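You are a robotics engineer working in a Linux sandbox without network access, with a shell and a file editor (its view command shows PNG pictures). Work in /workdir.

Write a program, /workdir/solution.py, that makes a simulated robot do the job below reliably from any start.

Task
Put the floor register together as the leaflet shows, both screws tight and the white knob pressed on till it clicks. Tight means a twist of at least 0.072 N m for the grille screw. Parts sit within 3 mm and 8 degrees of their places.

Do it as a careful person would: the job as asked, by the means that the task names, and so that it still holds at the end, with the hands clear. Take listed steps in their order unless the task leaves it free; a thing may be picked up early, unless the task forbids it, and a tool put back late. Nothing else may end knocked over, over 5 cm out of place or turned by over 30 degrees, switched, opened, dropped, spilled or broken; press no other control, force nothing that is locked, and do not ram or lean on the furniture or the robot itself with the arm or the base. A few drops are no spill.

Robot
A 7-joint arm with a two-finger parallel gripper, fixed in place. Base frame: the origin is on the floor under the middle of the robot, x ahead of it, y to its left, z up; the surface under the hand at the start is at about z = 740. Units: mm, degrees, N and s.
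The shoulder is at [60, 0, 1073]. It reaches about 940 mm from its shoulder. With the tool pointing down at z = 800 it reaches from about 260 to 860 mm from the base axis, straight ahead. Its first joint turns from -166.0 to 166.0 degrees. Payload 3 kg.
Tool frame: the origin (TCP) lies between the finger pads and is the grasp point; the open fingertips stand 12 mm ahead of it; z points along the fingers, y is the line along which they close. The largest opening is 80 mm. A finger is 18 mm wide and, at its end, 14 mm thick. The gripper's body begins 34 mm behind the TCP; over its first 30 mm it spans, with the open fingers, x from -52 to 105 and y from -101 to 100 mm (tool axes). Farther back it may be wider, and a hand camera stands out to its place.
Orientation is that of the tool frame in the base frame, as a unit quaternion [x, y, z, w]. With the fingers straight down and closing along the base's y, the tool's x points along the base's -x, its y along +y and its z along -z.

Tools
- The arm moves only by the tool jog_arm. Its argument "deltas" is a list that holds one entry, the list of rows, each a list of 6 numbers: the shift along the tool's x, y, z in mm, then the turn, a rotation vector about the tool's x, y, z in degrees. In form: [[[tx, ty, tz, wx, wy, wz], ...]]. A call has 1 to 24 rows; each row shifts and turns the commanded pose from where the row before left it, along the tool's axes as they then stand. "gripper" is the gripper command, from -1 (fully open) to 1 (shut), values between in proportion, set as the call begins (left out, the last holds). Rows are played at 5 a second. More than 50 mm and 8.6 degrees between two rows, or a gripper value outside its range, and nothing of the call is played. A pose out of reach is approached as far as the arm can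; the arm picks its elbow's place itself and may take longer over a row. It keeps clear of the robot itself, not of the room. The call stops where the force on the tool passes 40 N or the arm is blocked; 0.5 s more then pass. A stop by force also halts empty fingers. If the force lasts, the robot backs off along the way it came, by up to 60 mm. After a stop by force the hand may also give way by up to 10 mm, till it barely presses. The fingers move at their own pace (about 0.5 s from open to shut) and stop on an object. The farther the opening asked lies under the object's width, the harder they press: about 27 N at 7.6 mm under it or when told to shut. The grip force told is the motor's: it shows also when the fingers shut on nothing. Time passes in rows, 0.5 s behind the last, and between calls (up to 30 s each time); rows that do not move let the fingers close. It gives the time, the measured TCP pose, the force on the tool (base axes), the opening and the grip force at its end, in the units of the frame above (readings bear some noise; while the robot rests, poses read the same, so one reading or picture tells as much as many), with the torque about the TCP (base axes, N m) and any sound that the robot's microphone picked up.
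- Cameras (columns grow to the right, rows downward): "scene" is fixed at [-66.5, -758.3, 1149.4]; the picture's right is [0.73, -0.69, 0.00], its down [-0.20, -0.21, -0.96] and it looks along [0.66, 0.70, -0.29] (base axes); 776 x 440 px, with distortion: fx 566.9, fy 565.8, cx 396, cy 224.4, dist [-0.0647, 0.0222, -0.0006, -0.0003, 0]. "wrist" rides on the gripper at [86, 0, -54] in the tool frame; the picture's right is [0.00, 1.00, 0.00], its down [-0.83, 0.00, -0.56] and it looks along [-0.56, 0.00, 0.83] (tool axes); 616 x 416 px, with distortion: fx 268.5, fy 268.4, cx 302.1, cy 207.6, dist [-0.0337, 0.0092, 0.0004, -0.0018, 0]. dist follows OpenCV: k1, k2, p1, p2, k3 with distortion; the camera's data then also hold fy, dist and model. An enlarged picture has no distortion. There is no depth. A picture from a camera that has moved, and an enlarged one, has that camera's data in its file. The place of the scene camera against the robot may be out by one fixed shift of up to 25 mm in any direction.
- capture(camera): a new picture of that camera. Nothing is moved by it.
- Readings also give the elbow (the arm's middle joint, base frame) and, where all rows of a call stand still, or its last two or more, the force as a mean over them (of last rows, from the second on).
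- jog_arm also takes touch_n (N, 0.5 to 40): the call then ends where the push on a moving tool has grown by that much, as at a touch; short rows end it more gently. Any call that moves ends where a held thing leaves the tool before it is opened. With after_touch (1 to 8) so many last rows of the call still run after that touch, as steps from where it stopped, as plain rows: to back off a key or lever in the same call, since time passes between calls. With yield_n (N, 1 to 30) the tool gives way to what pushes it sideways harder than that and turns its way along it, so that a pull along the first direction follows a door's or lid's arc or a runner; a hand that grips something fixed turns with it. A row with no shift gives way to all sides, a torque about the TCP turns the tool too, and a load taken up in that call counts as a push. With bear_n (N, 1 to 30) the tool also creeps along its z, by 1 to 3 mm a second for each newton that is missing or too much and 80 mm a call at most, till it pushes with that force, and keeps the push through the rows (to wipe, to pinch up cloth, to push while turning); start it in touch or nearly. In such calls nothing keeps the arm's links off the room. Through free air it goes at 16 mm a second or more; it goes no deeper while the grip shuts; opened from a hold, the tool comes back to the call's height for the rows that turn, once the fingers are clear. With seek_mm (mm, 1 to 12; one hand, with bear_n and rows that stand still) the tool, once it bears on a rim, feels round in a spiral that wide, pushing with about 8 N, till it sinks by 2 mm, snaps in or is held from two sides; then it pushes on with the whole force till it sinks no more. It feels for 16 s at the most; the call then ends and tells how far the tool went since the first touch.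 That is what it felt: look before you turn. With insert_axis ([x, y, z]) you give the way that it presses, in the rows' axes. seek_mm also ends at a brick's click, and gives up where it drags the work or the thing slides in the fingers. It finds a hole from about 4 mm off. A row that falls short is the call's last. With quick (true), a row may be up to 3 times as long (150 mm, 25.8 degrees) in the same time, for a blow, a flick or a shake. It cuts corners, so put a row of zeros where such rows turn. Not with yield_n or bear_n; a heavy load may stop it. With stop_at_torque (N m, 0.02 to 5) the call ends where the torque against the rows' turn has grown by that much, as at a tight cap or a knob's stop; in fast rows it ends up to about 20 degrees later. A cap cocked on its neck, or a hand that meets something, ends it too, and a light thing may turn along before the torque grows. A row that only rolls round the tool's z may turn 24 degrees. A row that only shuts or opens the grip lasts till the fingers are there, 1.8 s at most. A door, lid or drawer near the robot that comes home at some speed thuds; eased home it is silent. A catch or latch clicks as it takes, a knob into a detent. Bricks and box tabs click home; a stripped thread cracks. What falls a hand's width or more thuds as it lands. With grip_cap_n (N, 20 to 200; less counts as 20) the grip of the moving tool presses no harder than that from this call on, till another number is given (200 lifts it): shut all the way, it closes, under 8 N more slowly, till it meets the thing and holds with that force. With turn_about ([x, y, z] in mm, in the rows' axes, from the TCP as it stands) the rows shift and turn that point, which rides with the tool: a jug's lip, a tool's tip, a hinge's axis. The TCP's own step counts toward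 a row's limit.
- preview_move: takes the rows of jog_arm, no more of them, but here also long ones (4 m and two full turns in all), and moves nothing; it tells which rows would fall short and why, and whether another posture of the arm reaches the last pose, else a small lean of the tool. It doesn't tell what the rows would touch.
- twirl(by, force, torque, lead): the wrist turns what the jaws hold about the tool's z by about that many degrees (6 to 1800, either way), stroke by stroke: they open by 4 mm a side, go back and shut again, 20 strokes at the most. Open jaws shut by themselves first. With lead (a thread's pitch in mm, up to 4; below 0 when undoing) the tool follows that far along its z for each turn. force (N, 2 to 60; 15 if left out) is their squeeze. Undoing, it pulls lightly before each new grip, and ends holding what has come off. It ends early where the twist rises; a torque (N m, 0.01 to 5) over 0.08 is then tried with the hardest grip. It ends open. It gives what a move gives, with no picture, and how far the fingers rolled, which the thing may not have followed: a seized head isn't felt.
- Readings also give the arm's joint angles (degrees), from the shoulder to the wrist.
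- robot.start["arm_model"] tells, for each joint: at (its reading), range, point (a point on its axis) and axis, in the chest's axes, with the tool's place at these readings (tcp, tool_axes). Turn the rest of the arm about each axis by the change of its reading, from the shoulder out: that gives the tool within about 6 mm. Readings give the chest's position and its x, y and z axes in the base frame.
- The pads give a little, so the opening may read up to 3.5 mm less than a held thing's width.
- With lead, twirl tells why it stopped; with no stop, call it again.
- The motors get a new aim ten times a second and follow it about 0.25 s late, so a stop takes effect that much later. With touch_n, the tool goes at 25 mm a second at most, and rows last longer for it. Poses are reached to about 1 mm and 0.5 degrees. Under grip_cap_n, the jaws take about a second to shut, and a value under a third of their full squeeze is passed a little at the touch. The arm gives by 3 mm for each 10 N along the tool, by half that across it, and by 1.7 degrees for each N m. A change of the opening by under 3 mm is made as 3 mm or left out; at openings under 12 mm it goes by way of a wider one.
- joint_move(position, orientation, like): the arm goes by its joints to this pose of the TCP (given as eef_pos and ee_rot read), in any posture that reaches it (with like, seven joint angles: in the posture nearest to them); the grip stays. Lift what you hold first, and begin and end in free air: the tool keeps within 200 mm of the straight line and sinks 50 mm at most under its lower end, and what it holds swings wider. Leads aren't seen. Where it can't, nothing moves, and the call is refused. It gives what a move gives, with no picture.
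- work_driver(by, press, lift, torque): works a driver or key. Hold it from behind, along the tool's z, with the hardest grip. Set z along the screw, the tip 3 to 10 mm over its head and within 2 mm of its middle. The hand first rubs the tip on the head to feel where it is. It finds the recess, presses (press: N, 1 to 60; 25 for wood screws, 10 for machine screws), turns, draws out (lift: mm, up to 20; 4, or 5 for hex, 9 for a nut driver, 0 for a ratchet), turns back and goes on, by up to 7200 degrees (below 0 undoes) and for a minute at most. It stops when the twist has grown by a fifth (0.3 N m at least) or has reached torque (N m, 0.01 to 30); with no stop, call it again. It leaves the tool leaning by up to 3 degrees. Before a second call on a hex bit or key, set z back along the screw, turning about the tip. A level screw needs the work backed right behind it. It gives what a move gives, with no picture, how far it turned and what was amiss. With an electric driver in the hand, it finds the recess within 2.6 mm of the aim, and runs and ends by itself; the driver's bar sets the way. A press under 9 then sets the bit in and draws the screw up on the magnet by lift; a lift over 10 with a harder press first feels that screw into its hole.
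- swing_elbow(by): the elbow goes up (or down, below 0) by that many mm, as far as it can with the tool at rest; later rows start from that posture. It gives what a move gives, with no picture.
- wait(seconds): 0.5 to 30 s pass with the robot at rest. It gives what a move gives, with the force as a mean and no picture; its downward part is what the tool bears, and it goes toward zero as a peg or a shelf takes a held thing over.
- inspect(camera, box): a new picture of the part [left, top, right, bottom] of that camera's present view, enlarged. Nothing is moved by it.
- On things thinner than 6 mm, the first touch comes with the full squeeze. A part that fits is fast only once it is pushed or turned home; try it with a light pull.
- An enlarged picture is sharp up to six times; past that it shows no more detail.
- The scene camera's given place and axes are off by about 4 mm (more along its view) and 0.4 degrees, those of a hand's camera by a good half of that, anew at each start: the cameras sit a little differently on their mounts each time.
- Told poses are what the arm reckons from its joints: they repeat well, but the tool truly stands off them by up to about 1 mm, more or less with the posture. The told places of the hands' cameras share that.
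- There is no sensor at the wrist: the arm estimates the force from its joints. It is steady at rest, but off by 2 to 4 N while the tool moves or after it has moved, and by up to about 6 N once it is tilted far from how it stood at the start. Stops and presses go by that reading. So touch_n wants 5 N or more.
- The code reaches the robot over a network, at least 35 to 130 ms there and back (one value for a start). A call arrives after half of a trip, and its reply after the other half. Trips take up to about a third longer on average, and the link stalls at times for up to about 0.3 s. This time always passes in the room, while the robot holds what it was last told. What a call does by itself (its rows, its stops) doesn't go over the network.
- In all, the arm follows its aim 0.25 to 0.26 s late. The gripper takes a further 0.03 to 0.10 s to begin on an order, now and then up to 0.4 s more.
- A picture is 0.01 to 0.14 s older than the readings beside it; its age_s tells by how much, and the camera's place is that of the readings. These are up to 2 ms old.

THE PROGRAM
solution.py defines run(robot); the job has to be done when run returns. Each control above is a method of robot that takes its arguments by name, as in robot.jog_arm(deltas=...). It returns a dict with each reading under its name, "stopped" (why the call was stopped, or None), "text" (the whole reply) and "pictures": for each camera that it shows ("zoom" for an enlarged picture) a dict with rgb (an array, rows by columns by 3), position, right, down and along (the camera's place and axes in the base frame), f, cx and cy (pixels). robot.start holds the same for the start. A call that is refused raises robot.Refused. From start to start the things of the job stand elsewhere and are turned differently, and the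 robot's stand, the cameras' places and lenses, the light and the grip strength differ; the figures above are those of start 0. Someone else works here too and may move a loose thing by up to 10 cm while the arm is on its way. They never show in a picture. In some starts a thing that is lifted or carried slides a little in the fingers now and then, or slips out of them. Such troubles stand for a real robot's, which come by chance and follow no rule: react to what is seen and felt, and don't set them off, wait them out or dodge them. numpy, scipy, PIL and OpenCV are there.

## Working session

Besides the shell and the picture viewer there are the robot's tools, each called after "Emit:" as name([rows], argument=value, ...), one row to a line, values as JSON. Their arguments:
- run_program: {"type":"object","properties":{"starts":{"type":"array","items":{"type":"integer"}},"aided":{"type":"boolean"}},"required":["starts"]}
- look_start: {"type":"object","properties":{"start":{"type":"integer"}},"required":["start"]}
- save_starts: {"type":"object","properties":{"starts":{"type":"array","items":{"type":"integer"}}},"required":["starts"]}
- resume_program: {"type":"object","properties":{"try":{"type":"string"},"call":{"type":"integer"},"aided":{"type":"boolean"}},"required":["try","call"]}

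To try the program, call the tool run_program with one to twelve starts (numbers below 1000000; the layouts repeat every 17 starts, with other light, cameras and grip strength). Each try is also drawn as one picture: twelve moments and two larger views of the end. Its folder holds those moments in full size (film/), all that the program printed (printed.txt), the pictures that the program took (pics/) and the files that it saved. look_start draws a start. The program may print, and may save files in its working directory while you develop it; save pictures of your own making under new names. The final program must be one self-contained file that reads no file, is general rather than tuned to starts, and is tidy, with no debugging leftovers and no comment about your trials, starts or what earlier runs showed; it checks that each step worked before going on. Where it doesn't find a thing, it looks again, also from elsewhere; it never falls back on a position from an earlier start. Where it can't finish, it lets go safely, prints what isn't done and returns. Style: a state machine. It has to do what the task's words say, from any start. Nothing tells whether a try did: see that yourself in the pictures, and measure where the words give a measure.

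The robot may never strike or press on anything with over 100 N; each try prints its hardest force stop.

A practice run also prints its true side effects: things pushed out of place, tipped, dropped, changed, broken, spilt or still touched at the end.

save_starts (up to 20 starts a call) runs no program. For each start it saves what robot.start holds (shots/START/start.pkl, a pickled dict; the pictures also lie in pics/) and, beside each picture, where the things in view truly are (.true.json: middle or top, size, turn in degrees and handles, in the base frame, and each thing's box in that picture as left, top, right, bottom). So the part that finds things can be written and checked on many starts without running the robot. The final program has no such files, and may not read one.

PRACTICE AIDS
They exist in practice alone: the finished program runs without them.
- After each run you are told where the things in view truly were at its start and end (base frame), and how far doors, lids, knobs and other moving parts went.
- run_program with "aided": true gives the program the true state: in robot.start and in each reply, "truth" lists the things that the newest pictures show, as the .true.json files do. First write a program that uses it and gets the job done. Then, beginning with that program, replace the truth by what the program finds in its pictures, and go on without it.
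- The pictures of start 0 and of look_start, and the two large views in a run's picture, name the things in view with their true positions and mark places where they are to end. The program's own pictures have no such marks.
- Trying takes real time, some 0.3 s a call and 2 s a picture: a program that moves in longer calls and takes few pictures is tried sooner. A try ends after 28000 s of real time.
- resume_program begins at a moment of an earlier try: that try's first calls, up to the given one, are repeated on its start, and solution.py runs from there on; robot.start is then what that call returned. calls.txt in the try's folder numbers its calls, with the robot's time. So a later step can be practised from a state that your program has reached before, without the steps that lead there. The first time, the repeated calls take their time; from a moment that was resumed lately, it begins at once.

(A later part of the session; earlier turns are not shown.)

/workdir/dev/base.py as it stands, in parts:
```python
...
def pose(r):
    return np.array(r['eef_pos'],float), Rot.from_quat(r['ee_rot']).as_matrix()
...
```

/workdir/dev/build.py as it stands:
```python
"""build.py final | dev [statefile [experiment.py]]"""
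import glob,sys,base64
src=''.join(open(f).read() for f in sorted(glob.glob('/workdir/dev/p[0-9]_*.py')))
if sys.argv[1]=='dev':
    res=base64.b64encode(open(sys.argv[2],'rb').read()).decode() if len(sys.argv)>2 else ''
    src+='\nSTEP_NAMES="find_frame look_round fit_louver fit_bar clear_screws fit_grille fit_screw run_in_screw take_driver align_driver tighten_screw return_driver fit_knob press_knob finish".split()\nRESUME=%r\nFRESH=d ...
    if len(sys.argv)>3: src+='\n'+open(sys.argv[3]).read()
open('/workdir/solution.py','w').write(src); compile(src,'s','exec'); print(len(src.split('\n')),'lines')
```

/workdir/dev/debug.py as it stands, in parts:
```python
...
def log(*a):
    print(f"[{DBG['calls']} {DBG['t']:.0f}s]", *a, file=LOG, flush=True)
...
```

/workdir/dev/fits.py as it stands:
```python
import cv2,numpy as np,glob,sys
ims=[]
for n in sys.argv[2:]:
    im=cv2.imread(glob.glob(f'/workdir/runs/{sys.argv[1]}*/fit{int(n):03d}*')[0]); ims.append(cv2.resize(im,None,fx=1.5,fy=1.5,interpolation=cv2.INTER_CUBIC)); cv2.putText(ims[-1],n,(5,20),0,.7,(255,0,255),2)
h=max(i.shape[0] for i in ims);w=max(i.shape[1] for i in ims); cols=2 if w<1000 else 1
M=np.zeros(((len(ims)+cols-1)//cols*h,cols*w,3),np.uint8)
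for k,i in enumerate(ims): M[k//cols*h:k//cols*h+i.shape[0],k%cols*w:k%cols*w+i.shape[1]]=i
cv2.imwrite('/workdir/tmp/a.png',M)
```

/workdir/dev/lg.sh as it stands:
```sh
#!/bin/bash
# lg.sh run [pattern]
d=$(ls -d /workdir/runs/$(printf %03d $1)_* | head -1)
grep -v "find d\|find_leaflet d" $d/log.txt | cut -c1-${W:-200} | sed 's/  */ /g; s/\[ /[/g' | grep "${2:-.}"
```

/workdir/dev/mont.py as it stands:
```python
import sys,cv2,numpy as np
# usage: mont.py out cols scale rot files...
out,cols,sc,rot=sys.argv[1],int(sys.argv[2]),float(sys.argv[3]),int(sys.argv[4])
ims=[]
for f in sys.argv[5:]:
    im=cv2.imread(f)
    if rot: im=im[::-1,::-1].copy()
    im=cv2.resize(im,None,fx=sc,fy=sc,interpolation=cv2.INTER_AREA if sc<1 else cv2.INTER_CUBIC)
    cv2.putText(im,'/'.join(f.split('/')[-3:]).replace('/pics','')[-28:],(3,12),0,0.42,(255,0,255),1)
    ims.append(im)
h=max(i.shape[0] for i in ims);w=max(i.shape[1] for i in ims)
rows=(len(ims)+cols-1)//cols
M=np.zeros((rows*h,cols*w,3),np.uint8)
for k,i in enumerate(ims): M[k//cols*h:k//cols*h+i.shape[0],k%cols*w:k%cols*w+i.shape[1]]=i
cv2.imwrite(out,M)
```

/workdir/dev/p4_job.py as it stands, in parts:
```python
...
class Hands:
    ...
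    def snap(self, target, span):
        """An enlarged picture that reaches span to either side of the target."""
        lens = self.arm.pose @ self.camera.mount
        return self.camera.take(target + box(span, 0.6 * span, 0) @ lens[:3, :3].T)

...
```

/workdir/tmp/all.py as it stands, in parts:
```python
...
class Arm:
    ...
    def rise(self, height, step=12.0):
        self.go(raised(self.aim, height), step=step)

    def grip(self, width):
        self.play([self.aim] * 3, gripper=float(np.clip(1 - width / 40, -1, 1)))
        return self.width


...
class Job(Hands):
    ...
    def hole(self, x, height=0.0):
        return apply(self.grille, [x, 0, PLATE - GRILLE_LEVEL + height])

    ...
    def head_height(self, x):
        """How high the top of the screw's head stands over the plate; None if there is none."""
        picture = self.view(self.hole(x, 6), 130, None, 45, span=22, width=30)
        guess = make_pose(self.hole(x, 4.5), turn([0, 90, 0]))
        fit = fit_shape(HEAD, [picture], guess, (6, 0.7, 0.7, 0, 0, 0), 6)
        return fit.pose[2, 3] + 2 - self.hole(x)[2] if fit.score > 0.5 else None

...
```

```bash
cd /workdir && W=260 dev/lg.sh 31 | grep -v "^ *$" | head -120
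```

```text
[245 0s] STEP clear_screws
[256 397s] fit#1 SCREW locate_screw[0.95, 0.94, 0.96, 0.95] d [0.33 1.35 -1.48 0. -17.34 -12.82] score 0.96 n 287 at [463.68 -13.69 743.25] -87.8
[256 397s] locate [70.5 -81. 6. ] -> (array([64.84, -80.67, 3.25]), array([0.04, -0.99, -0.16]))
[267 414s] fit#2 SCREW locate_screw[0.96, 0.96, 0.96, 0.96] d [0.52 -0.49 2.89 0. 17.4 3.42] score 0.96 n 313 at [622.17 -387.82 742.09] -131.6
[267 414s] locate [442.63 69.75 6. ] -> (array([438.94, 77.88, 2.09]), array([-0.66, -0.74, -0.15]))
[270 422s] feel [-0. -0. -31.] False h 29.1 aim [0.07 0.19 1.81] F [-1.9, -0.7, 0.7]
[274 426s] settle 4 miss [-0.31 0.49 0.05 -0.08 0.17 -0.12] aim [-0.13 0.5 1.88] j [-19. 24. 18. 160. 18. -19. -23.]
[275 429s] jog_arm {'touch_n': 6} -> stopped in row 10: the force on the tool changed by as much as was asked; the commanded pose now lies on the row's line, as far along as the tool got [456.1 -22.2 754. ] F [-1. -0.6 0.7] w 29.0 
[275 429s] feel [-0. -0. -16.5] True h 14.0 aim [0. 0. 0.] F [-1.0, -0.6, 0.7]
[276 430s] grip 0 -> 3.0 30.7
[277 432s] grip 29.0 -> 29.0 0.0
[278 434s] TROUBLE clear_screws the fingers missed the screw
[278 434s] PRINT clear_screws: the fingers missed the screw
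[280 437s] STEP clear_screws
[291 452s] fit#3 SCREW locate_screw[0.96, 0.95, 0.96, 0.96] d [-0.06 -0.51 0.36 -0. -0.64 4.06] score 0.96 n 291 at [464.23 -21.99 743.12] -85.9
[291 452s] locate [78.5 -80. 6. ] -> (array([73.14, -80.12, 3.12]), array([0.07, -0.99, -0.14]))
[295 463s] feel [-0. -0. -31.] False h 26.8 aim [0.03 -0.47 -0.77] F [-0.1, -1.3, 0.9]
[296 464s] settle 1 miss [-0.08 -0.27 -0.6 0.07 0.1 0.04] aim [-0.08 -0.27 -0.6 ] j [-64. 33. 44. 145. -153. 16. -62.]
[297 466s] jog_arm {'touch_n': 6} -> stopped in row 7: the force on the tool changed by as much as was asked; the commanded pose now lies on the row's line, as far along as the tool got [456.3 -30.9 760. ] F [-0.7 -1.6 1.2] w 29.0 
[297 466s] feel [-0. -0. -16.5] True h 20.0 aim [0. 0. 0.] F [-0.7, -1.6, 1.2]
[298 468s] TROUBLE clear_screws something is in the way of the screw
[298 468s] PRINT clear_screws: something is in the way of the screw
[300 471s] STEP clear_screws
[312 490s] fit#4 SCREW locate_screw[0.95, 0.95, 0.95, 0.96] d [1.16 1.1 -3.5 0. -35.29 -11.06] score 0.96 n 288 at [464.51 -21.66 742.92] -85.5
[312 490s] locate [78.5 -80. 6. ] -> (array([72.81, -79.85, 2.92]), array([0.08, -0.98, -0.16]))
[312 490s] STEP fit_grille
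[315 495s] fit#5 GRILLE_RIM refit d [-0.06 -1.1 -0.67 0. 0. -0.01] score 1.00 n 400 at [353.7 73.5 739.33] -87.8
[318 501s] fit#6 GRILLE refit d [0.53 1.07 -0.41 0. 0. 0.12] score 0.81 n 892 at [354.8 73.01 738.92] -87.6
[320 505s] feel [-0. -0. -57.41] False h 17.6 aim [-0.27 -0.41 -0.32] F [-1.7, -0.1, 1.8]
[322 508s] settle 2 miss [0.51 -0.08 0.38 -0.24 -0.09 0.06] aim [0.34 -0.59 0.36] j [-106. -26. 140. 159. 87. 16. 38.]
[323 509s] grip 0 -> 21.8 30.9
[329 522s] fit#7 GRILLE check_hold[0.48, 0.43, 0.3, 0.47] d [-0.28 -0.32 0.17 0.6 0.42 -0.07] score 0.48 n 627 at [545.04 50.61 817.99] 89.8
[329 522s] held grille [0.76 -0.32 16.11] x [-57.3 -0.06 0.33] y [-0.07 57.3 -0.6 ]
[331 525s] settle 2 miss [0.2 0.13 -0.21 0.03 0.07 -0.22] aim [0.2 0.66 0.07] j [-54. 34. 54. 136. -53. 34. -47.]
[332 528s] jog_arm {'touch_n': 10} -> stopped in row 10: the force on the tool changed by as much as was asked; the commanded pose now lies on the row's line, as far along as the tool got [544.6 52. 805. ] F [-0.5 -2.6 -1.8] w 21.8 
[332 528s] feel [-0. -0. -14.] True h 65.0 aim [0. 0. 0.] F [-0.5, -2.6, -1.8]
[333 530s] grip 34 -> 33.9 0.0
[338 538s] fit#8 GRILLE_RIM seat_grille d [0.89 0.63 -0.71 0. 0. -0.09] score 0.98 n 400 at [543.73 52.03 789.29] 89.9
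[338 538s] STEP fit_screw
[344 549s] fit#9 SCREW locate_screw[0.97, 0.97, 0.97, 0.97] d [0.59 -0.57 2.83 0. 17.78 3.47] score 0.97 n 318 at [621.79 -387.96 743.38] -131.5
[344 549s] locate [443.75 73.61 1.14] -> (array([439.08, 77.5 , 3.38]), array([-0.66, -0.74, -0.15]))
[347 554s] fit#10 SCREW refit d [0.93 -0.41 0. 0. 0. -0.79] score 0.77 n 195 at [620.88 -388.38 744.26] -132.3
[348 555s] grip 18 -> 17.9 0.0
[350 558s] feel [-0. -0. -21.] False h 27.2 aim [-1.11 -1.36 -1.11] F [-1.2, -1.3, 1.5]
[352 560s] settle 2 miss [-0.25 0.12 0.01 0.07 0.22 -0.17] aim [-1.61 -1.03 -0.9 ] j [-44. 58. 23. 80. -59. 71. -43.]
[353 563s] jog_arm {'touch_n': 6} -> stopped in row 11: the force on the tool changed by as much as was asked; the commanded pose now lies on the row's line, as far along as the tool got [621.6 -387.7 754.7] F [-0.3 -0.4 1.7] w 17.9 
[353 563s] feel [-0. -0. -16.5] True h 14.7 aim [0. 0. 0.] F [-0.3, -0.4, 1.7]
[354 564s] grip 0 -> 7.9 30.1
[360 575s] fit#11 SCREW check_hold[0.79, 0.62, 0.49, 0.79] d [-0.19 0.17 -0.21 -0. 2.3 1.79] score 0.79 n 179 at [542.94 -110.42 826.05] 100.7
[360 575s] held screw [-5.44 -0.17 8.87] x [39.01 -1.79 41.93] y [-1.25 -57.27 -1.29]
[365 581s] settle 5 miss [-0.69 -0.01 -0.44 0.11 -0.29 -0.32] aim [-0.74 0.32 -0.87] j [-70. 60. 59. 103. -27. 84. -131.]
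[366 584s] jog_arm {'touch_n': 6} -> stopped in row 10: the force on the tool changed by as much as was asked; the commanded pose now lies on the row's line, as far along as the tool got [550.4 -118.6 816.7] F [0.3 0.7 2.7] w 7.9 
[366 584s] feel [-0. -0. -10.] True h 76.7 aim [0. 0. 0.] F [0.3, 0.7, 2.7]
[367 584s] jog_arm {'gripper': 0.55} -> stopped in row 1: the force on the tool passed its limit at 71 N (the readings are from after the stop); the commanded pose is now the measured one [551. -119. 818.3] F [0.5 0.5 0.9] w 17.9 
[367 584s] grip 18 -> 17.9 0.1
[369 587s] STEP run_in_screw
[371 594s] settle 1 miss [0.43 -0.04 -0.2 -0.18 0.19 -0.21] aim [0.43 -0.04 -0.2 ] j [-53. 21. 37. 137. -27. 28. -27.]
[372 598s] jog_arm {'touch_n': 6} -> stopped in row 16: the force on the tool changed by as much as was asked; the commanded pose now lies on the row's line, as far along as the tool got [543.6 -110.8 813.5] F [-0.6 -1.3 2.6] w 23.8 
[372 598s] feel [-0. -0. -24.] True h 73.5 aim [0. 0. 0.] F [-0.6, -1.3, 2.6]
[374 659s] twirl {'by': 1800, 'force': 15} -> None [541.7 -111.6 817.2] F [0.4 0.1 1. ] w 15.5 ... mean force: [0.01, 0.28, 0.85] | torque: [-0.08, -0.09, -0.04] | finger_force: 0.0 | joint angles: [29.1, 24.9, -38.1, 136.4, 35.4, 27.4, 118.9] | stops 
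[379 668s] fit#12 HEAD head_height[0.83, 0.84, 0.87, 0.87, 0.33] d [1.95 -0.18 -2.29 0. 0. 0. ] score 0.87 n 111 at [541.17 -111.15 809.05] 0.0
[381 673s] settle 1 miss [-0.43 -0.01 -0.3 -0.18 0.19 0.01] aim [-0.43 -0.01 -0.3 ] j [4. 17. -16. 138. 11. 26. -54.]
[382 677s] jog_arm {'touch_n': 6} -> stopped in row 16: the force on the tool changed by as much as was asked; the commanded pose now lies on the row's line, as far along as the tool got [543.7 -111.8 813. ] F [-1. -0.9 1.8] w 24.4 
[382 677s] feel [-0. -0. -24.] True h 73.0 aim [0. 0. 0.] F [-1.0, -0.9, 1.8]
[384 744s] twirl {'by': 1800, 'force': 15} -> None [541.1 -110.5 813.7] F [1.3 -0.9 0. ] w 15.9 ... mean force: [1.09, -0.74, -0.01] | torque: [-0.09, 0.05, -0.11] | finger_force: 0.1 | joint angles: [4.3, 20.2, -15.4, 138.0, 13.4, 22.7, 24.7] | stop
[389 751s] fit#13 HEAD head_height[0.78, 0.81, 0.85, 0.83, 0.27] d [2.04 0.36 -2.69 0. 0. 0. ] score 0.85 n 112 at [540.77 -110.61 808.96] 0.0
[391 756s] settle 1 miss [-0.2 0.02 -0.5 0.07 -0.22 -0.1 ] aim [-0.2 0.02 -0.5 ] j [-9. 16. -4. 138. 2. 26. -48.]
[392 760s] jog_arm {'touch_n': 6} -> stopped in row 16: the force on the tool changed by as much as was asked; the commanded pose now lies on the row's line, as far along as the tool got [543.8 -111.6 813.2] F [-0.4 -1.5 1.8] w 23.9 
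[392 760s] feel [-0. -0. -24.] True h 73.2 aim [0. 0. 0.] F [-0.4, -1.5, 1.8]
[394 821s] twirl {'by': 1800, 'force': 15} -> None [541.9 -112.3 815.4] F [0.4 -1.3 1. ] w 15.7 ... mean force: [0.35, -1.06, 0.77] | torque: [0.0, -0.02, -0.16] | finger_force: 0.2 | joint angles: [31.5, 26.3, -40.3, 135.9, 37.3, 28.4, 118.6] | stop
[399 830s] fit#14 HEAD head_height[0.87, 0.88, 0.86, 0.86, 0.08] d [-0.5 -0.65 -0.66 0. 0. 0. ] score 0.88 n 109 at [542.8 -111.62 807.5 ] 0.0
[401 834s] settle 1 miss [-0.06 -0.01 0. 0. 0. 0.26] aim [-0.06 -0.01 0. ] j [8. 17. -20. 138. 13. 26. -56.]
[402 838s] jog_arm {'touch_n': 6} -> stopped in row 16: the force on the tool changed by as much as was asked; the commanded pose now lies on the row's line, as far along as the tool got [543.8 -111.6 813. ] F [0.2 -1.6 1.4] w 23.7 
[402 838s] feel [-0. -0. -24.] True h 73.0 aim [0. 0. 0.] F [0.2, -1.6, 1.4]
[404 914s] twirl {'by': 1800, 'force': 15} -> it turns too hard, or the strokes slip, at about 0.11 N m [541.1 -111.1 813.7] F [0.2 -0.1 0. ] w 16.2 ... mean force: [0.22, -0.1, 0.08] | torque: [-0.03, -0.02, 0.08] | finger_force: 0.0 | joint angles:
[409 921s] fit#15 HEAD head_height[0.83, 0.83, 0.9, 0.91, 0.29] d [4.91 0.31 -4.04 0. 0. 0. ] score 0.91 n 112 at [539.42 -110.66 810.09] 0.0
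[409 921s] TROUBLE run_in_screw the screw does not run in
[409 921s] PRINT run_in_screw: the screw does not run in
[411 924s] STEP run_in_screw
[415 931s] settle 3 miss [0.13 -0.48 0.1 0.03 -0.11 -0.1 ] aim [0.06 0.13 0.6 ] j [-6. 16. -6. 138. 4. 26. -49.]
[416 935s] jog_arm {'touch_n': 6} -> stopped in row 16: the force on the tool changed by as much as was asked; the commanded pose now lies on the row's line, as far along as the tool got [543.7 -110.7 813. ] F [-0.9 -2. 1.3] w 24.2 
[416 935s] feel [-0. -0. -24.] True h 73.0 aim [0. 0. 0.] F [-0.9, -2.0, 1.3]
[418 1004s] twirl {'by': 1800, 'force': 15} -> None [540.5 -111. 814. ] F [-1. -2.3 1.5] w 15.6 ... mean force: [-1.06, -2.35, 1.38] | torque: [-0.04, 0.0, 0.07] | finger_force: 0.1 | joint angles: [31.4, 26.3, -40.0, 136.0, 36.8, 28.4, 119.0] | sto
[423 1014s] fit#16 HEAD head_height[0.8, 0.8, 0.85, 0.88, 0.18] d [5.24 -0.04 -4.52 0. 0. 0. ] score 0.88 n 113 at [538.94 -111.01 809.76] 0.0
[428 1022s] settle 4 miss [-0.04 -0.23 0. -0.22 -0.07 -0.21] aim [-0.04 -0.02 0.2 ] j [8. 17. -19. 138. 12. 26. -55.]
[429 1026s] jog_arm {'touch_n': 6} -> stopped in row 16: the force on the tool changed by as much as was asked; the commanded pose now lies on the row's line, as far along as the tool got [543.6 -111.1 813. ] F [-0.8 -2. -0.1] w 23.7 
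[429 1026s] feel [-0. -0. -24.] True h 73.0 aim [0. 0. 0.] F [-0.8, -2.0, -0.1]
[431 1094s] twirl {'by': 1800, 'force': 15} -> None [539.9 -110.8 814.4] F [-1.9 0.4 0. ] w 15.5 ... mean force: [-1.29, -0.06, 0.19] | torque: [-0.27, -0.12, -0.17] | finger_force: 0.0 | joint angles: [30.4, 25.7, -39.1, 136.3, 36.7, 28.2, 118.1] | 
[436 1103s] fit#17 HEAD head_height[0.74, 0.76, 0.83, 0.29, 0.25] d [3.06 -0.05 -3.07 0. 0. 0. ] score 0.83 n 111 at [540.39 -111.02 807.94] 0.0
[442 1113s] settle 5 miss [-0.07 -0.73 -0.4 -0.22 -0.07 0.15] aim [-0.02 -0.7 0.2 ] j [7. 17. -19. 138. 12. 26. -55.]
[443 1117s] jog_arm {'touch_n': 6} -> stopped in row 16: the force on the tool changed by as much as was asked; the commanded pose now lies on the row's line, as far along as the tool got [543.5 -110.4 813.1] F [0.3 -2.1 1.7] w 23.7 
[443 1117s] feel [-0. -0. -24.] True h 73.1 aim [0. 0. 0.] F [0.3, -2.1, 1.7]
[445 1185s] twirl {'by': 1800, 'force': 15} -> None [539.8 -111. 814.5] F [-1.8 -1. -0.5] w 15.9 ... mean force: [-1.74, -0.79, -0.58] | torque: [0.06, -0.07, -0.15] | finger_force: 0.1 | joint angles: [30.4, 25.7, -39.0, 136.4, 35.7, 27.7, 118.7] | 
[450 1194s] fit#18 HEAD head_height[0.74, 0.72, 0.8, 0.32, 0.14] d [3.06 -0.19 -2.93 0. 0. 0. ] score 0.80 n 112 at [540.53 -111.17 807.94] 0.0
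[453 1200s] settle 2 miss [-0.43 -0.37 0.2 -0.08 -0.14 -0.1 ] aim [-0.43 0.26 0.3 ] j [5. 17. -16. 138. 10. 26. -54.]
[454 1204s] jog_arm {'touch_n': 6} -> stopped in row 16: the force on the tool changed by as much as was asked; the commanded pose now lies on the row's line, as far along as the tool got [543.6 -110.7 813.2] F [-0.6 -1.3 -0.5] w 23.7 
[454 1204s] feel [-0. -0. -24.] True h 73.2 aim [0. 0. 0.] F [-0.6, -1.3, -0.5]
[456 1274s] twirl {'by': 1800, 'force': 15} -> None [540.1 -112.6 815.2] F [0.3 -1. -1. ] w 15.7 ... mean force: [0.14, -0.63, -1.1] | torque: [0.16, 0.08, -0.09] | finger_force: 0.0 | joint angles: [30.2, 25.7, -39.2, 136.1, 36.1, 28.6, 118.7] | sto
[461 1283s] fit#19 HEAD head_height[0.8, 0.8, 0.81, 0.29, 0.06] d [2.09 -0.4 -3.15 0. 0. 0. ] score 0.81 n 111 at [540.31 -111.37 808.91] 0.0
[461 1283s] TROUBLE run_in_screw the screw does not run in
[461 1283s] PRINT run_in_screw: the screw does not run in
```

View /workdir/runs/031_start1/film.png

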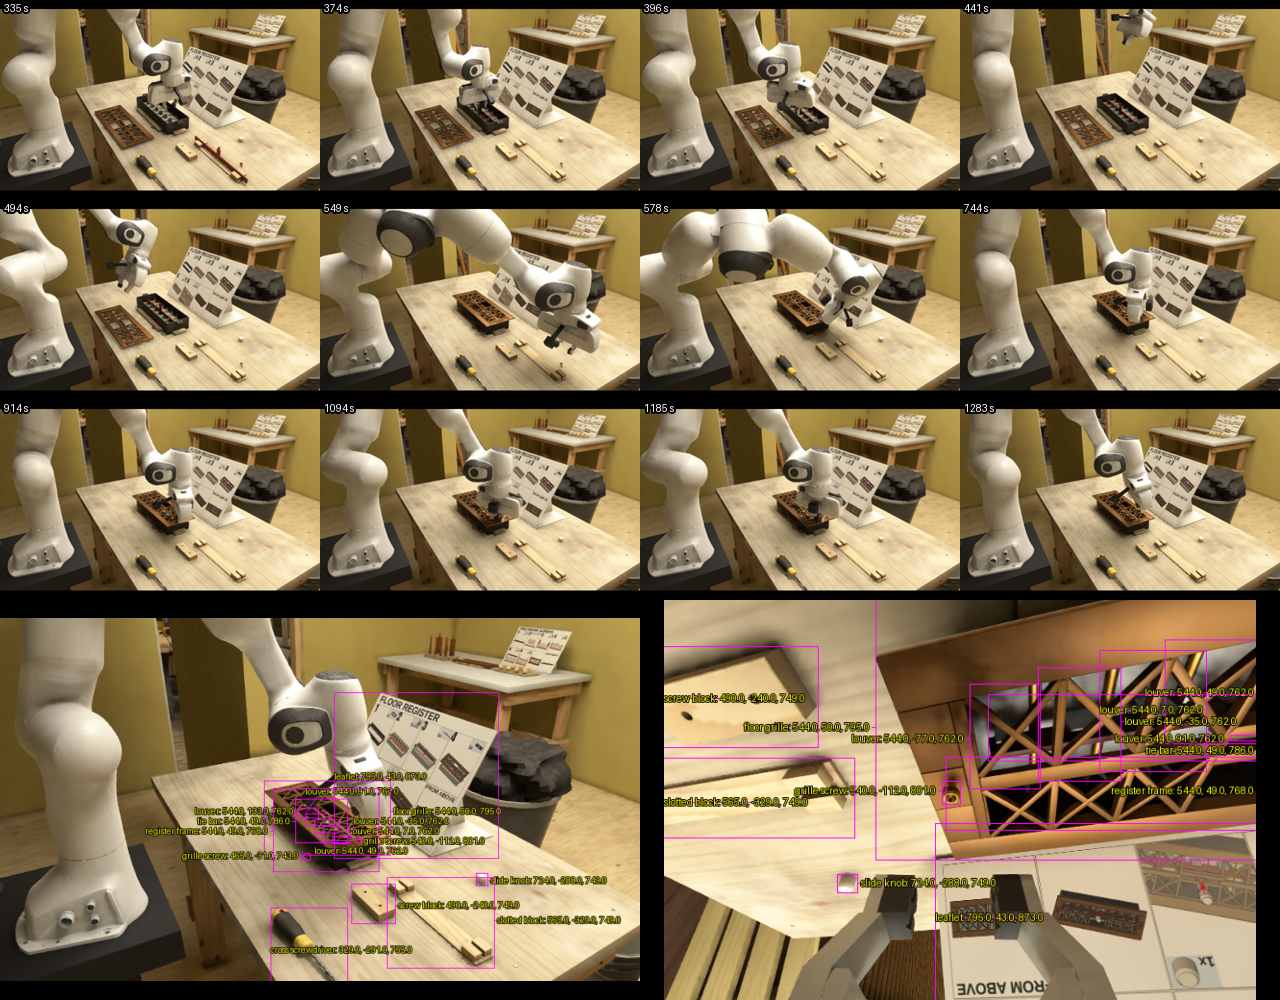

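```bash
cd /workdir && python3 dev/fits.py 031 8 11 12 14 15 19; W=900 dev/lg.sh 31 twirl | sed 's/.*joint angles//' 
```

```text
: [29.1, 24.9, -38.1, 136.4, 35.4, 27.4, 118.9] | stops so far: 1, the hardest at 71 N | fingers rolled: 1090.0 | strokes: 7
: [4.3, 20.2, -15.4, 138.0, 13.4, 22.7, 24.7] | stops so far: 1, the hardest at 71 N | fingers rolled: 800.0 | strokes: 9
: [31.5, 26.3, -40.3, 135.9, 37.3, 28.4, 118.6] | stops so far: 1, the hardest at 71 N | fingers rolled: 1090.0 | strokes: 7
: [0.2, 19.8, -11.8, 138.1, 10.2, 22.6, -0.3] | stops so far: 1, the hardest at 71 N | fingers rolled: 924.0 | strokes: 10 | stopped: it turns too hard, or the strokes slip, at about 0.11 N m
: [31.4, 26.3, -40.0, 136.0, 36.8, 28.4, 119.0] | stops so far: 1, the hardest at 71 N | fingers rolled: 1090.0 | strokes: 9
: [30.4, 25.7, -39.1, 136.3, 36.7, 28.2, 118.1] | stops so far: 1, the hardest at 71 N | fingers rolled: 900.0 | strokes: 10
: [30.4, 25.7, -39.0, 136.4, 35.7, 27.7, 118.7] | stops so far: 1, the hardest at 71 N | fingers rolled: 910.0 | strokes: 10
: [30.2, 25.7, -39.2, 136.1, 36.1, 28.6, 118.7] | stops so far: 1, the hardest at 71 N | fingers rolled: 1090.0 | strokes: 9
```

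View /workdir/tmp/a.png

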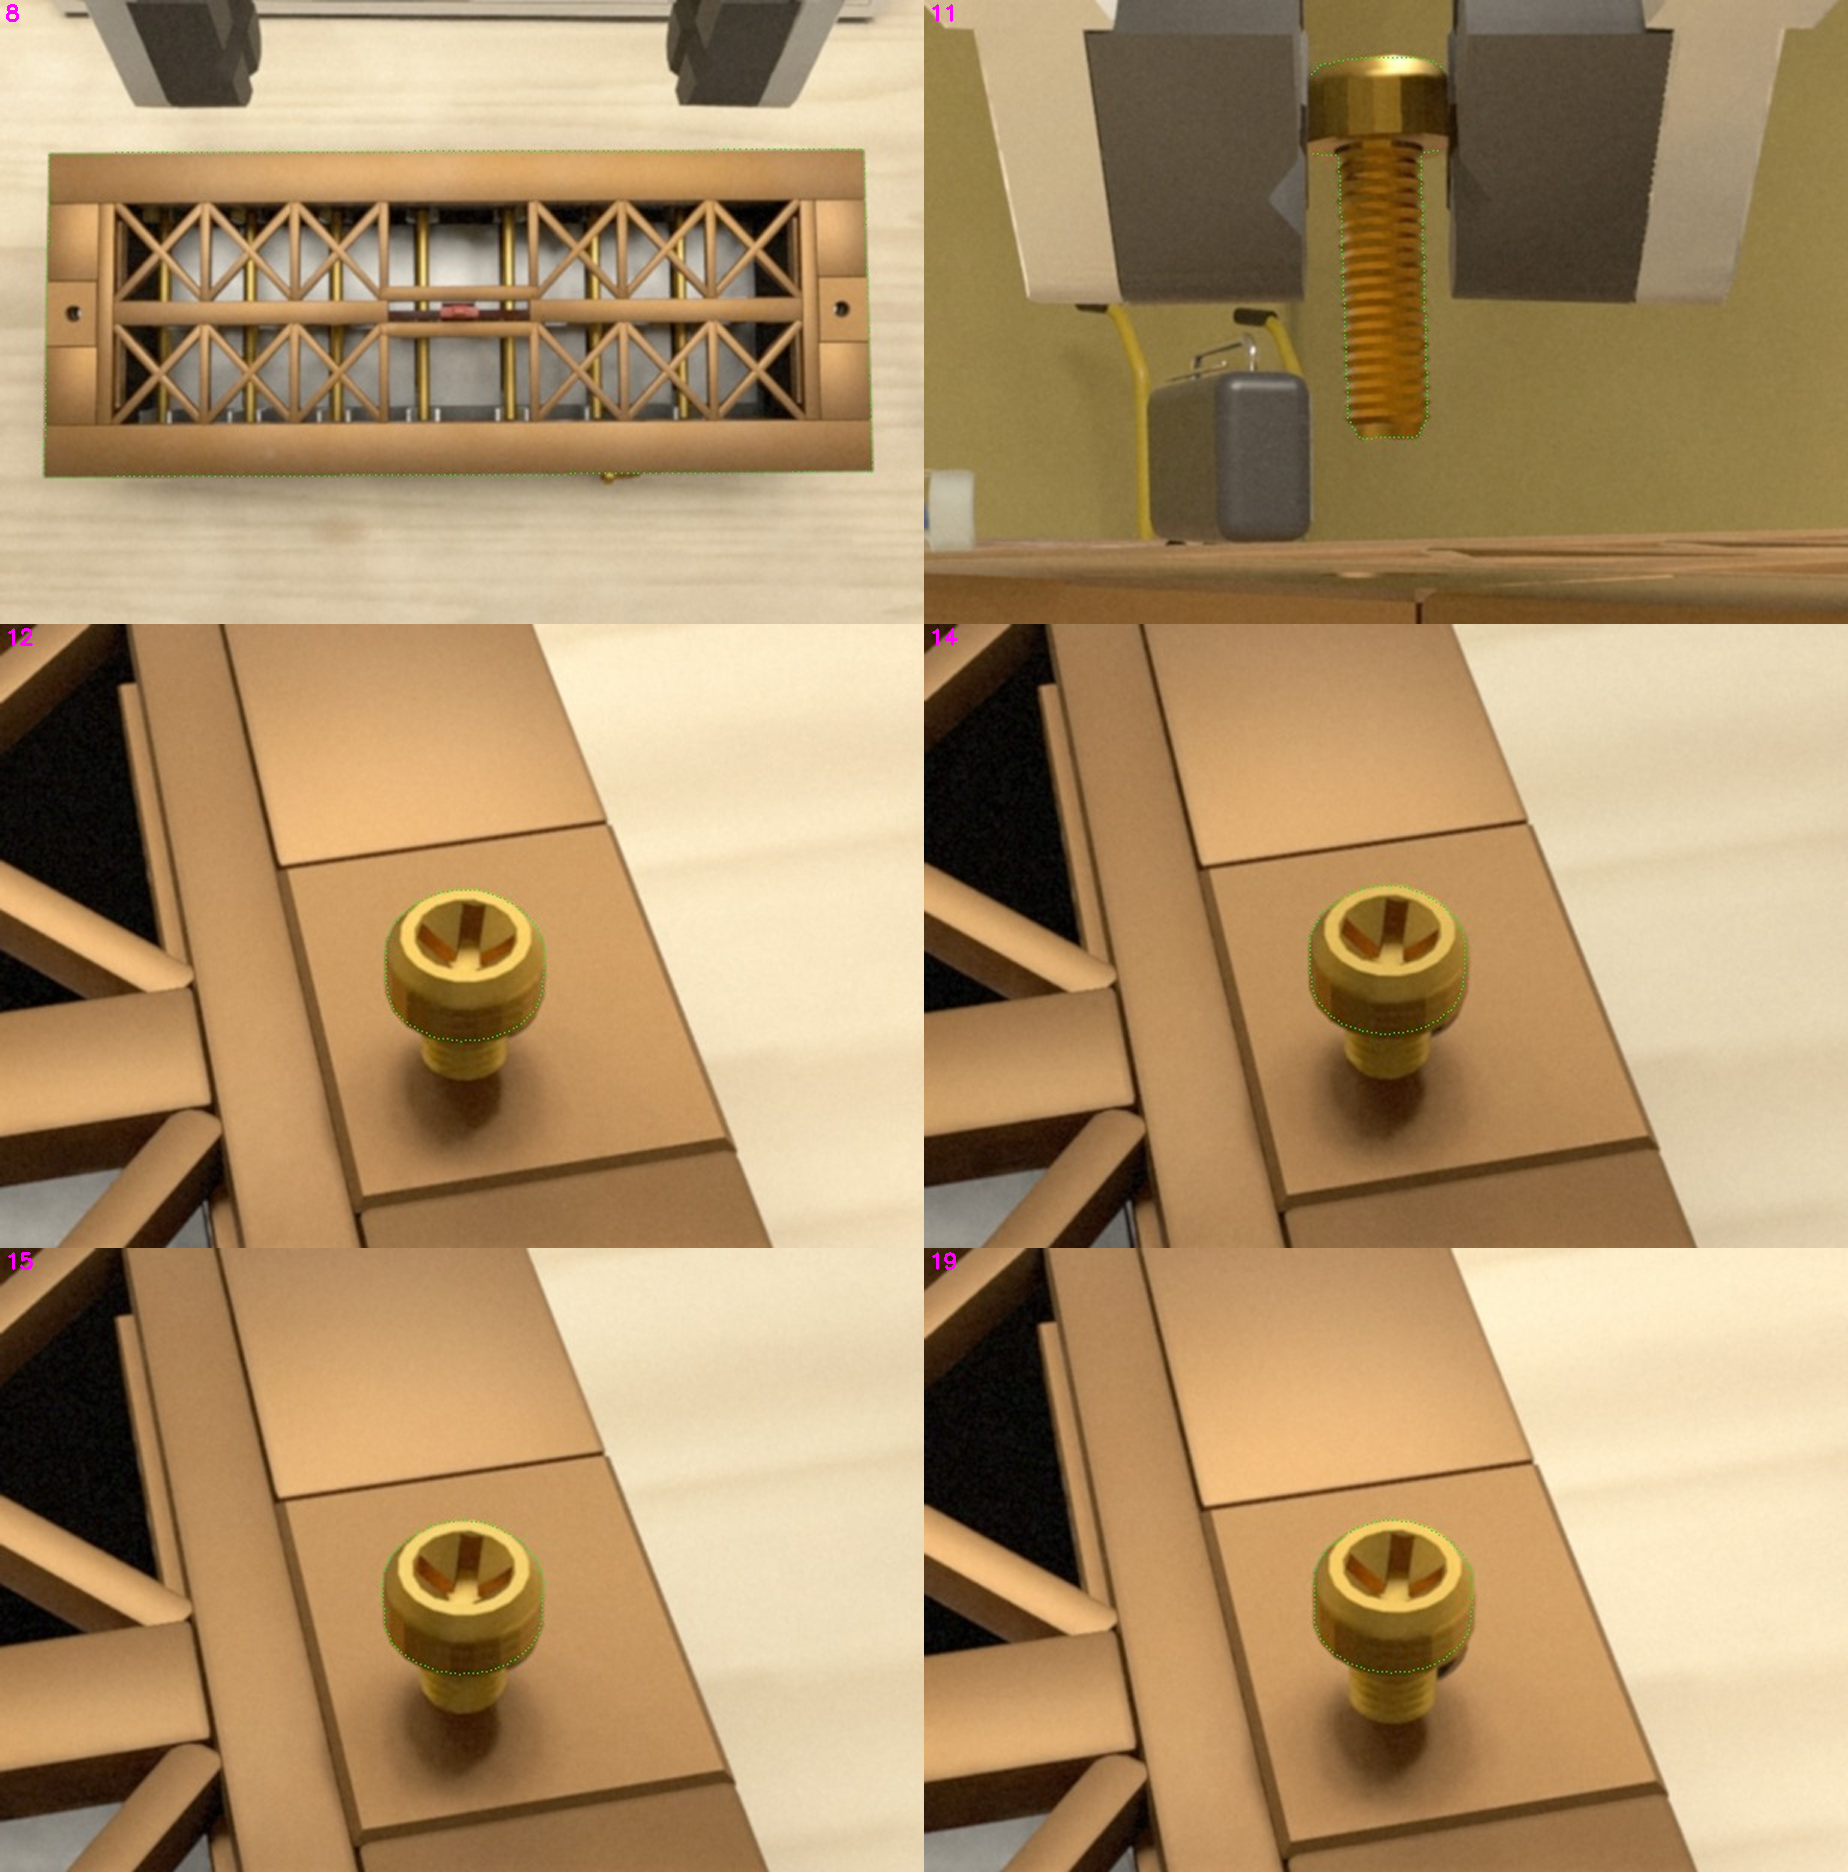

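```bash
cd /workdir && cat > tmp/x1.py <<'E'
def experiment(job):
    arm=job.arm; arm.aim=arm.pose
    top=job.hole(-163 if job.hole(-163)[1]<0 else 163)
    job.snap(top,20)
    r=job.robot.inspect(camera='scene',box=[330,200,460,274])
    log([t for t in (r.get('truth') or []) if 'screw' in t['name'] or 'grille' in t['name'] or 'frame' in t['name']])
    r=job.robot.capture(camera='wrist')
    log([t for t in (r.get('truth') or []) if 'screw' in t['name'] or 'grille' in t['name'] or 'frame' in t['name']])
E
python3 dev/build.py dev runs/031_start1/state338.pkl tmp/x1.py; grep -n "^36[3-7] " runs/031_start1/calls.txt
```

```text
1862 lines
363:363 579.7 s jog_arm
364:364 580.8 s jog_arm
365:365 583.5 s jog_arm
366:366 584.3 s jog_arm
367:367 585.9 s jog_arm
```

Emit:
resume_program(try="031_start1", call=365, aided=true)

```text
start 1: the program ran to its end; ended at 585 s after 4 calls; force stops 0; side effects: fr grille is still touched; fr screw1 is still touched; picture: runs/032_start1/film.png
truly, at the start (base frame, mm): louver middle [400.0, 294.0, 750.0], turned -92.0 degrees; louver middle [406.0, 361.0, 750.0], turned -91.0 degrees; louver middle [402.0, 431.0, 750.0], turned -89.0 degrees; louver middle [390.0, 535.0, 750.0], turned -15.0 degrees; louver middle [563.0, 535.0, 750.0], turned -54.0 degrees; louver middle [639.0, 315.0, 750.0], turned -173.0 degrees; louver middle [524.0, 323.0, 750.0], turned 179.0 degrees; tie bar middle [565.0, -329.0, 772.0], turned -91.0 degrees; floor grille middle [354.0, 72.0, 745.0], turned -88.0 degrees; grille screw middle [464.0, -22.0, 743.0], turned -169.0 degrees; grille screw middle [616.0, -395.0, 743.0], turned -72.0 degrees; slide knob middle [724.0, -288.0, 749.0], turned 21.0 degrees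; register frame middle [545.0, 50.0, 768.0], turned -90.0 degrees
truly, at the end (base frame, mm): louver middle [545.0, 51.0, 762.0], turned -90.0 degrees; louver middle [545.0, 93.0, 762.0], turned -90.0 degrees; louver middle [545.0, 135.0, 762.0], turned -90.0 degrees; louver middle [544.0, 177.0, 762.0], turned -90.0 degrees; louver middle [545.0, 9.0, 762.0], turned -90.0 degrees; louver middle [545.0, -33.0, 762.0], turned -90.0 degrees; tie bar middle [544.0, 50.0, 786.0], turned -90.0 degrees; floor grille middle [545.0, 50.0, 795.0], turned 90.0 degrees; grille screw middle [465.0, -31.0, 743.0], turned -167.0 degrees; grille screw middle [543.0, -113.0, 807.0], turned -29.0 degrees; slide knob middle [724.0, -288.0, 749.0], turned 21.0 degrees; screw block middle [490.0, -240.0, 749.0], turned -90.0 degrees; register frame middle [545.0, 51.0, 768.0], turned -90.0 degrees; slotted block middle [565.0, -329.0, 749.0], turned -91.0 degrees; cross screwdriver middle [329.0, -291.0, 755.0], turned -85.0 degrees; leaflet middle [795.0, 43.0, 873.0], turned -91.0 degrees
calls 342 pics 3 sim 584s real 5s cpu 0s
```

```bash
cd /workdir; W=900 dev/lg.sh 32; ls runs/032_start1/pics; python3 dev/mont.py tmp/a.png 2 1.5 0 $(ls runs/032_start1/pics/*zoom*.png | tail -2)
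```

```text
[341 584s] [{'name': 'floor grille', 'centre': [545.0, 50.0, 795.0], 'size': [350.0, 138.0, 11.0], 'yaw': 90.0, 'tilt': 0, 'foot_top_z': [790.0, 801.0]}, {'name': 'grille screw', 'centre': [465.0, -31.0, 743.0], 'size': [9.0, 9.0, 20.0], 'yaw': -167.0, 'tilt': 81, 'foot_top_z': [736.0, 751.0]}, {'name': 'grille screw', 'centre': [543.0, -113.0, 807.0], 'size': [9.0, 9.0, 20.0], 'yaw': -29.0, 'tilt': 5, 'foot_top_z': [796.0, 817.0]}, {'name': 'screw block', 'centre': [490.0, -240.0, 749.0], 'size': [90.0, 36.0, 19.0], 'yaw': -90.0, 'tilt': 0, 'foot_top_z': [740.0, 759.0]}, {'name': 'register frame', 'centre': [545.0, 51.0, 768.0], 'size': [346.0, 110.0, 56.0], 'yaw': -90.0, 'tilt': 0, 'foot_top_z': [740.0, 796.0]}, {'name': 'cross screwdriver', 'centre': [329.0, -291.0, 755.0], 'size': [204.0, 34.0, 31.0], 'yaw': -85.0, 'tilt': 0, 'foot_top_z': [740.0, 771.0], 'handles': [[324.0, -235.0, 
[342 584s] [{'name': 'floor grille', 'centre': [545.0, 50.0, 795.0], 'size': [350.0, 138.0, 11.0], 'yaw': 90.0, 'tilt': 0, 'foot_top_z': [790.0, 801.0]}, {'name': 'grille screw', 'centre': [465.0, -31.0, 743.0], 'size': [9.0, 9.0, 20.0], 'yaw': -167.0, 'tilt': 81, 'foot_top_z': [736.0, 751.0]}, {'name': 'grille screw', 'centre': [543.0, -113.0, 807.0], 'size': [9.0, 9.0, 20.0], 'yaw': -29.0, 'tilt': 5, 'foot_top_z': [796.0, 817.0]}, {'name': 'screw block', 'centre': [490.0, -240.0, 749.0], 'size': [90.0, 36.0, 19.0], 'yaw': -90.0, 'tilt': 0, 'foot_top_z': [740.0, 759.0]}, {'name': 'register frame', 'centre': [545.0, 51.0, 768.0], 'size': [346.0, 110.0, 56.0], 'yaw': -90.0, 'tilt': 0, 'foot_top_z': [740.0, 796.0]}, {'name': 'cross screwdriver', 'centre': [329.0, -291.0, 755.0], 'size': [204.0, 34.0, 31.0], 'yaw': -85.0, 'tilt': 0, 'foot_top_z': [740.0, 771.0], 'handles': [[324.0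, -235.0, 
417_zoom.json
417_zoom.png
418_zoom.json
418_zoom.png
419_wrist.json
419_wrist.png
```

View /workdir/tmp/a.png

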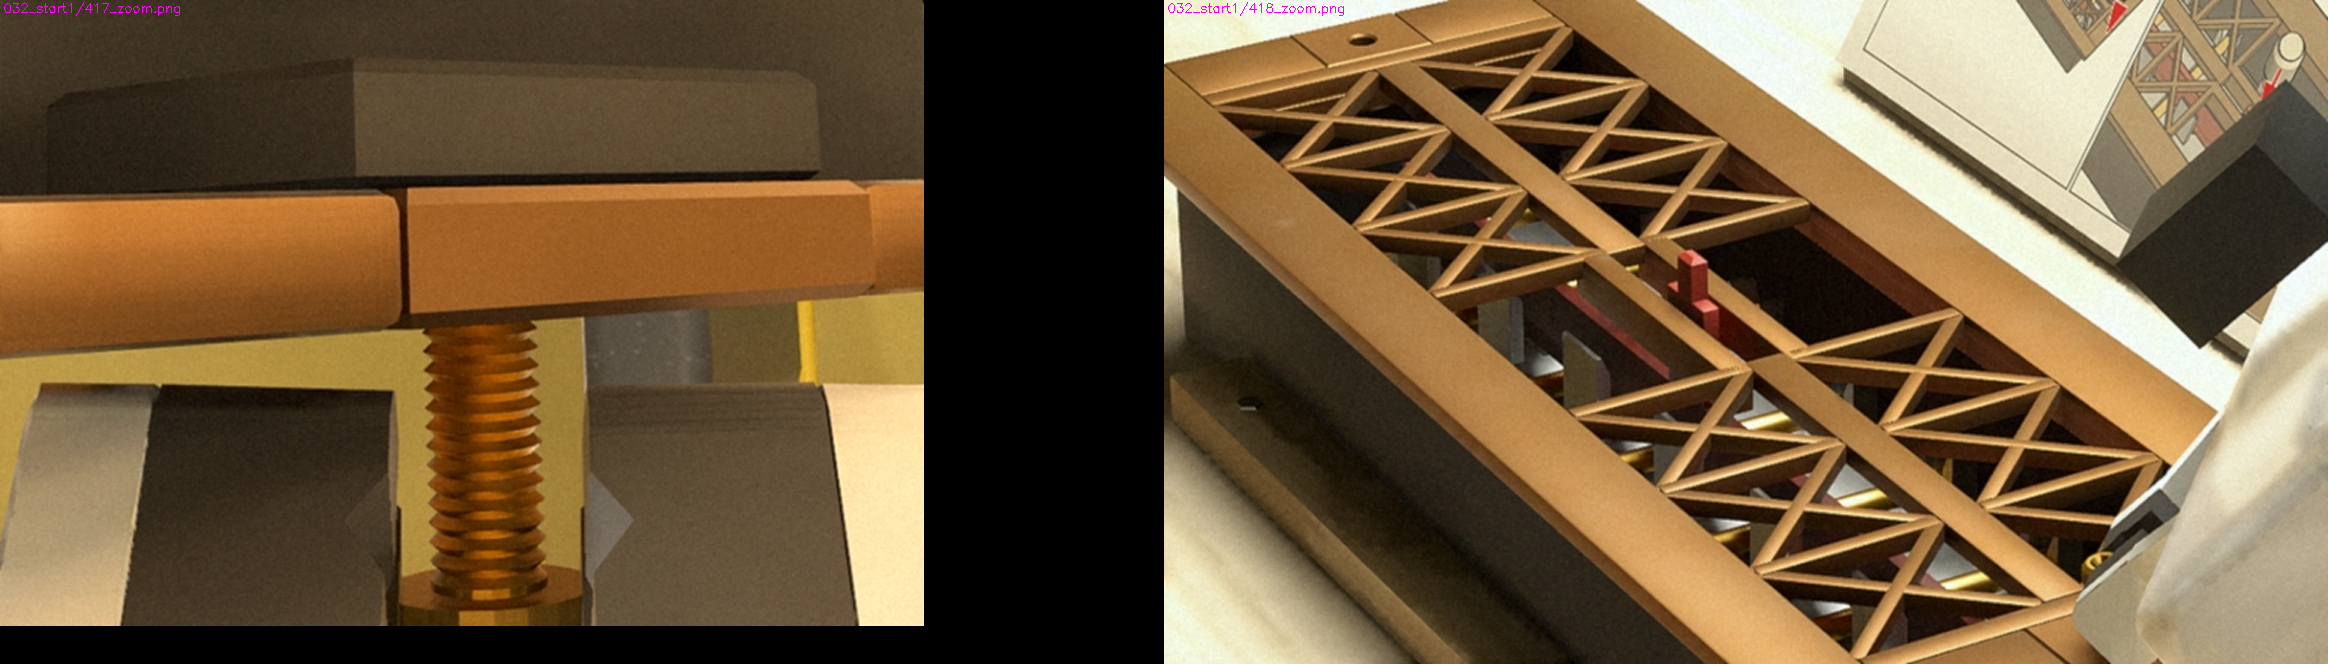

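```bash
cd /workdir && cat > tmp/x1.py <<'E'
def tr(job,tag):
    r=job.robot.capture(camera='scene'); r2=job.robot.capture(camera='wrist'); seen={}
    for t in (r.get('truth') or [])+(r2.get('truth') or []):
        if t['name'] in ('grille screw','floor grille','register frame') and t['centre'][2]>760: seen[t['name']]=(t['centre'],t['yaw'],t['tilt'])
    log(tag,seen,job.arm.reply['ft_force'],job.arm.pose[:3,3])
def experiment(job):
    arm=job.arm; arm.aim=arm.pose
    top=job.hole(-163 if job.hole(-163)[1]<0 else 163); log('hole',top,'hand',arm.pose)
    tr(job,'before')
    arm.grip(18); tr(job,'open'); job.snap(top,20)
    arm.rise(15,step=5); arm.rise(25); tr(job,'up')
    job.head_height(-163 if job.hole(-163)[1]<0 else 163)
E
python3 dev/build.py dev runs/031_start1/state338.pkl tmp/x1.py
```

```text
1866 lines
```

Emit:
resume_program(try="031_start1", call=365, aided=true)

```text
start 1: the program ran to its end; ended at 598 s after 15 calls; force stops 0; side effects: none; picture: runs/033_start1/film.png
truly, at the start (base frame, mm): louver middle [400.0, 294.0, 750.0], turned -92.0 degrees; louver middle [406.0, 361.0, 750.0], turned -91.0 degrees; louver middle [402.0, 431.0, 750.0], turned -89.0 degrees; louver middle [390.0, 535.0, 750.0], turned -15.0 degrees; louver middle [563.0, 535.0, 750.0], turned -54.0 degrees; louver middle [639.0, 315.0, 750.0], turned -173.0 degrees; louver middle [524.0, 323.0, 750.0], turned 179.0 degrees; tie bar middle [565.0, -329.0, 772.0], turned -91.0 degrees; floor grille middle [354.0, 72.0, 745.0], turned -88.0 degrees; grille screw middle [464.0, -22.0, 743.0], turned -169.0 degrees; grille screw middle [616.0, -395.0, 743.0], turned -72.0 degrees; slide knob middle [724.0, -288.0, 749.0], turned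 21.0 degrees; register frame middle [545.0, 50.0, 768.0], turned -90.0 degrees
truly, at the end (base frame, mm): louver middle [544.0, 50.0, 762.0], turned -90.0 degrees; louver middle [544.0, 92.0, 762.0], turned -90.0 degrees; louver middle [544.0, 134.0, 762.0], turned -90.0 degrees; louver middle [545.0, -75.0, 762.0], turned -90.0 degrees; louver middle [545.0, 8.0, 762.0], turned -90.0 degrees; louver middle [545.0, -34.0, 762.0], turned -90.0 degrees; tie bar middle [545.0, 50.0, 786.0], turned -90.0 degrees; floor grille middle [545.0, 50.0, 795.0], turned 90.0 degrees; grille screw middle [465.0, -31.0, 743.0], turned -167.0 degrees; grille screw middle [538.0, -110.0, 801.0], turned -24.0 degrees; slide knob middle [724.0, -288.0, 749.0], turned 21.0 degrees; screw block middle [490.0, -240.0, 749.0], turned -90.0 degrees; register frame middle [545.0, 50.0, 768.0], turned -90.0 degrees; slotted block middle [565.0, -329.0, 749.0], turned -91.0 degrees; leaflet middle [795.0, 43.0, 873.0], turned -91.0 degrees; cross screwdriver middle [329.0, -291.0, 755.0], turned -85.0 degrees
calls 353 pics 8 sim 598s real 20s cpu 1s
```

```bash
cd /workdir && W=400 dev/lg.sh 33; python3 dev/mont.py tmp/a.png 2 1.3 1 $(ls runs/033_start1/pics/*zoom*.png | tail -2)
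```

```text
[338 0s] hole [543.46 -110.97 801. ] hand [[0.5 -0.71 -0.5 550.6 ]
 [-0.54 -0.7 0.46 -118.7 ]
 [-0.68 0.04 -0.73 816.7 ]
 [0. 0. 0. 1. ]]
[340 0s] before {'floor grille': ([545.0, 50.0, 795.0], 90.0, 0), 'grille screw': ([543.0, -113.0, 807.0], -29.0, 5), 'register frame': ([545.0, 51.0, 768.0], -90.0, 0)} [0.3, 0.7, 2.7] [550.6 -118.7 816.7]
[341 585s] grip 18 -> 17.9 0.1
[343 585s] open {'floor grille': ([545.0, 50.0, 796.0], 90.0, 0), 'grille screw': ([539.0, -110.0, 800.0], -17.0, 4), 'register frame': ([545.0, 50.0, 768.0], -90.0, 0)} [1.0, 0.3, 2.0] [550.7 -118.8 816.9]
[349 589s] up {'floor grille': ([545.0, 50.0, 795.0], 90.0, 0), 'grille screw': ([538.0, -110.0, 801.0], -24.0, 2), 'register frame': ([545.0, 50.0, 768.0], -90.0, 0)} [-0.3, 0.9, -0.1] [550.2 -118.3 856.4]
[353 598s] fit#1 HEAD head_height[0.65, 0.68, 0.24, 0.27, 0.24] d [4.41 0.97 -0.7 0. 0. 0. ] score 0.68 n 106 at [542.77 -110. 802.59] 0.0
```

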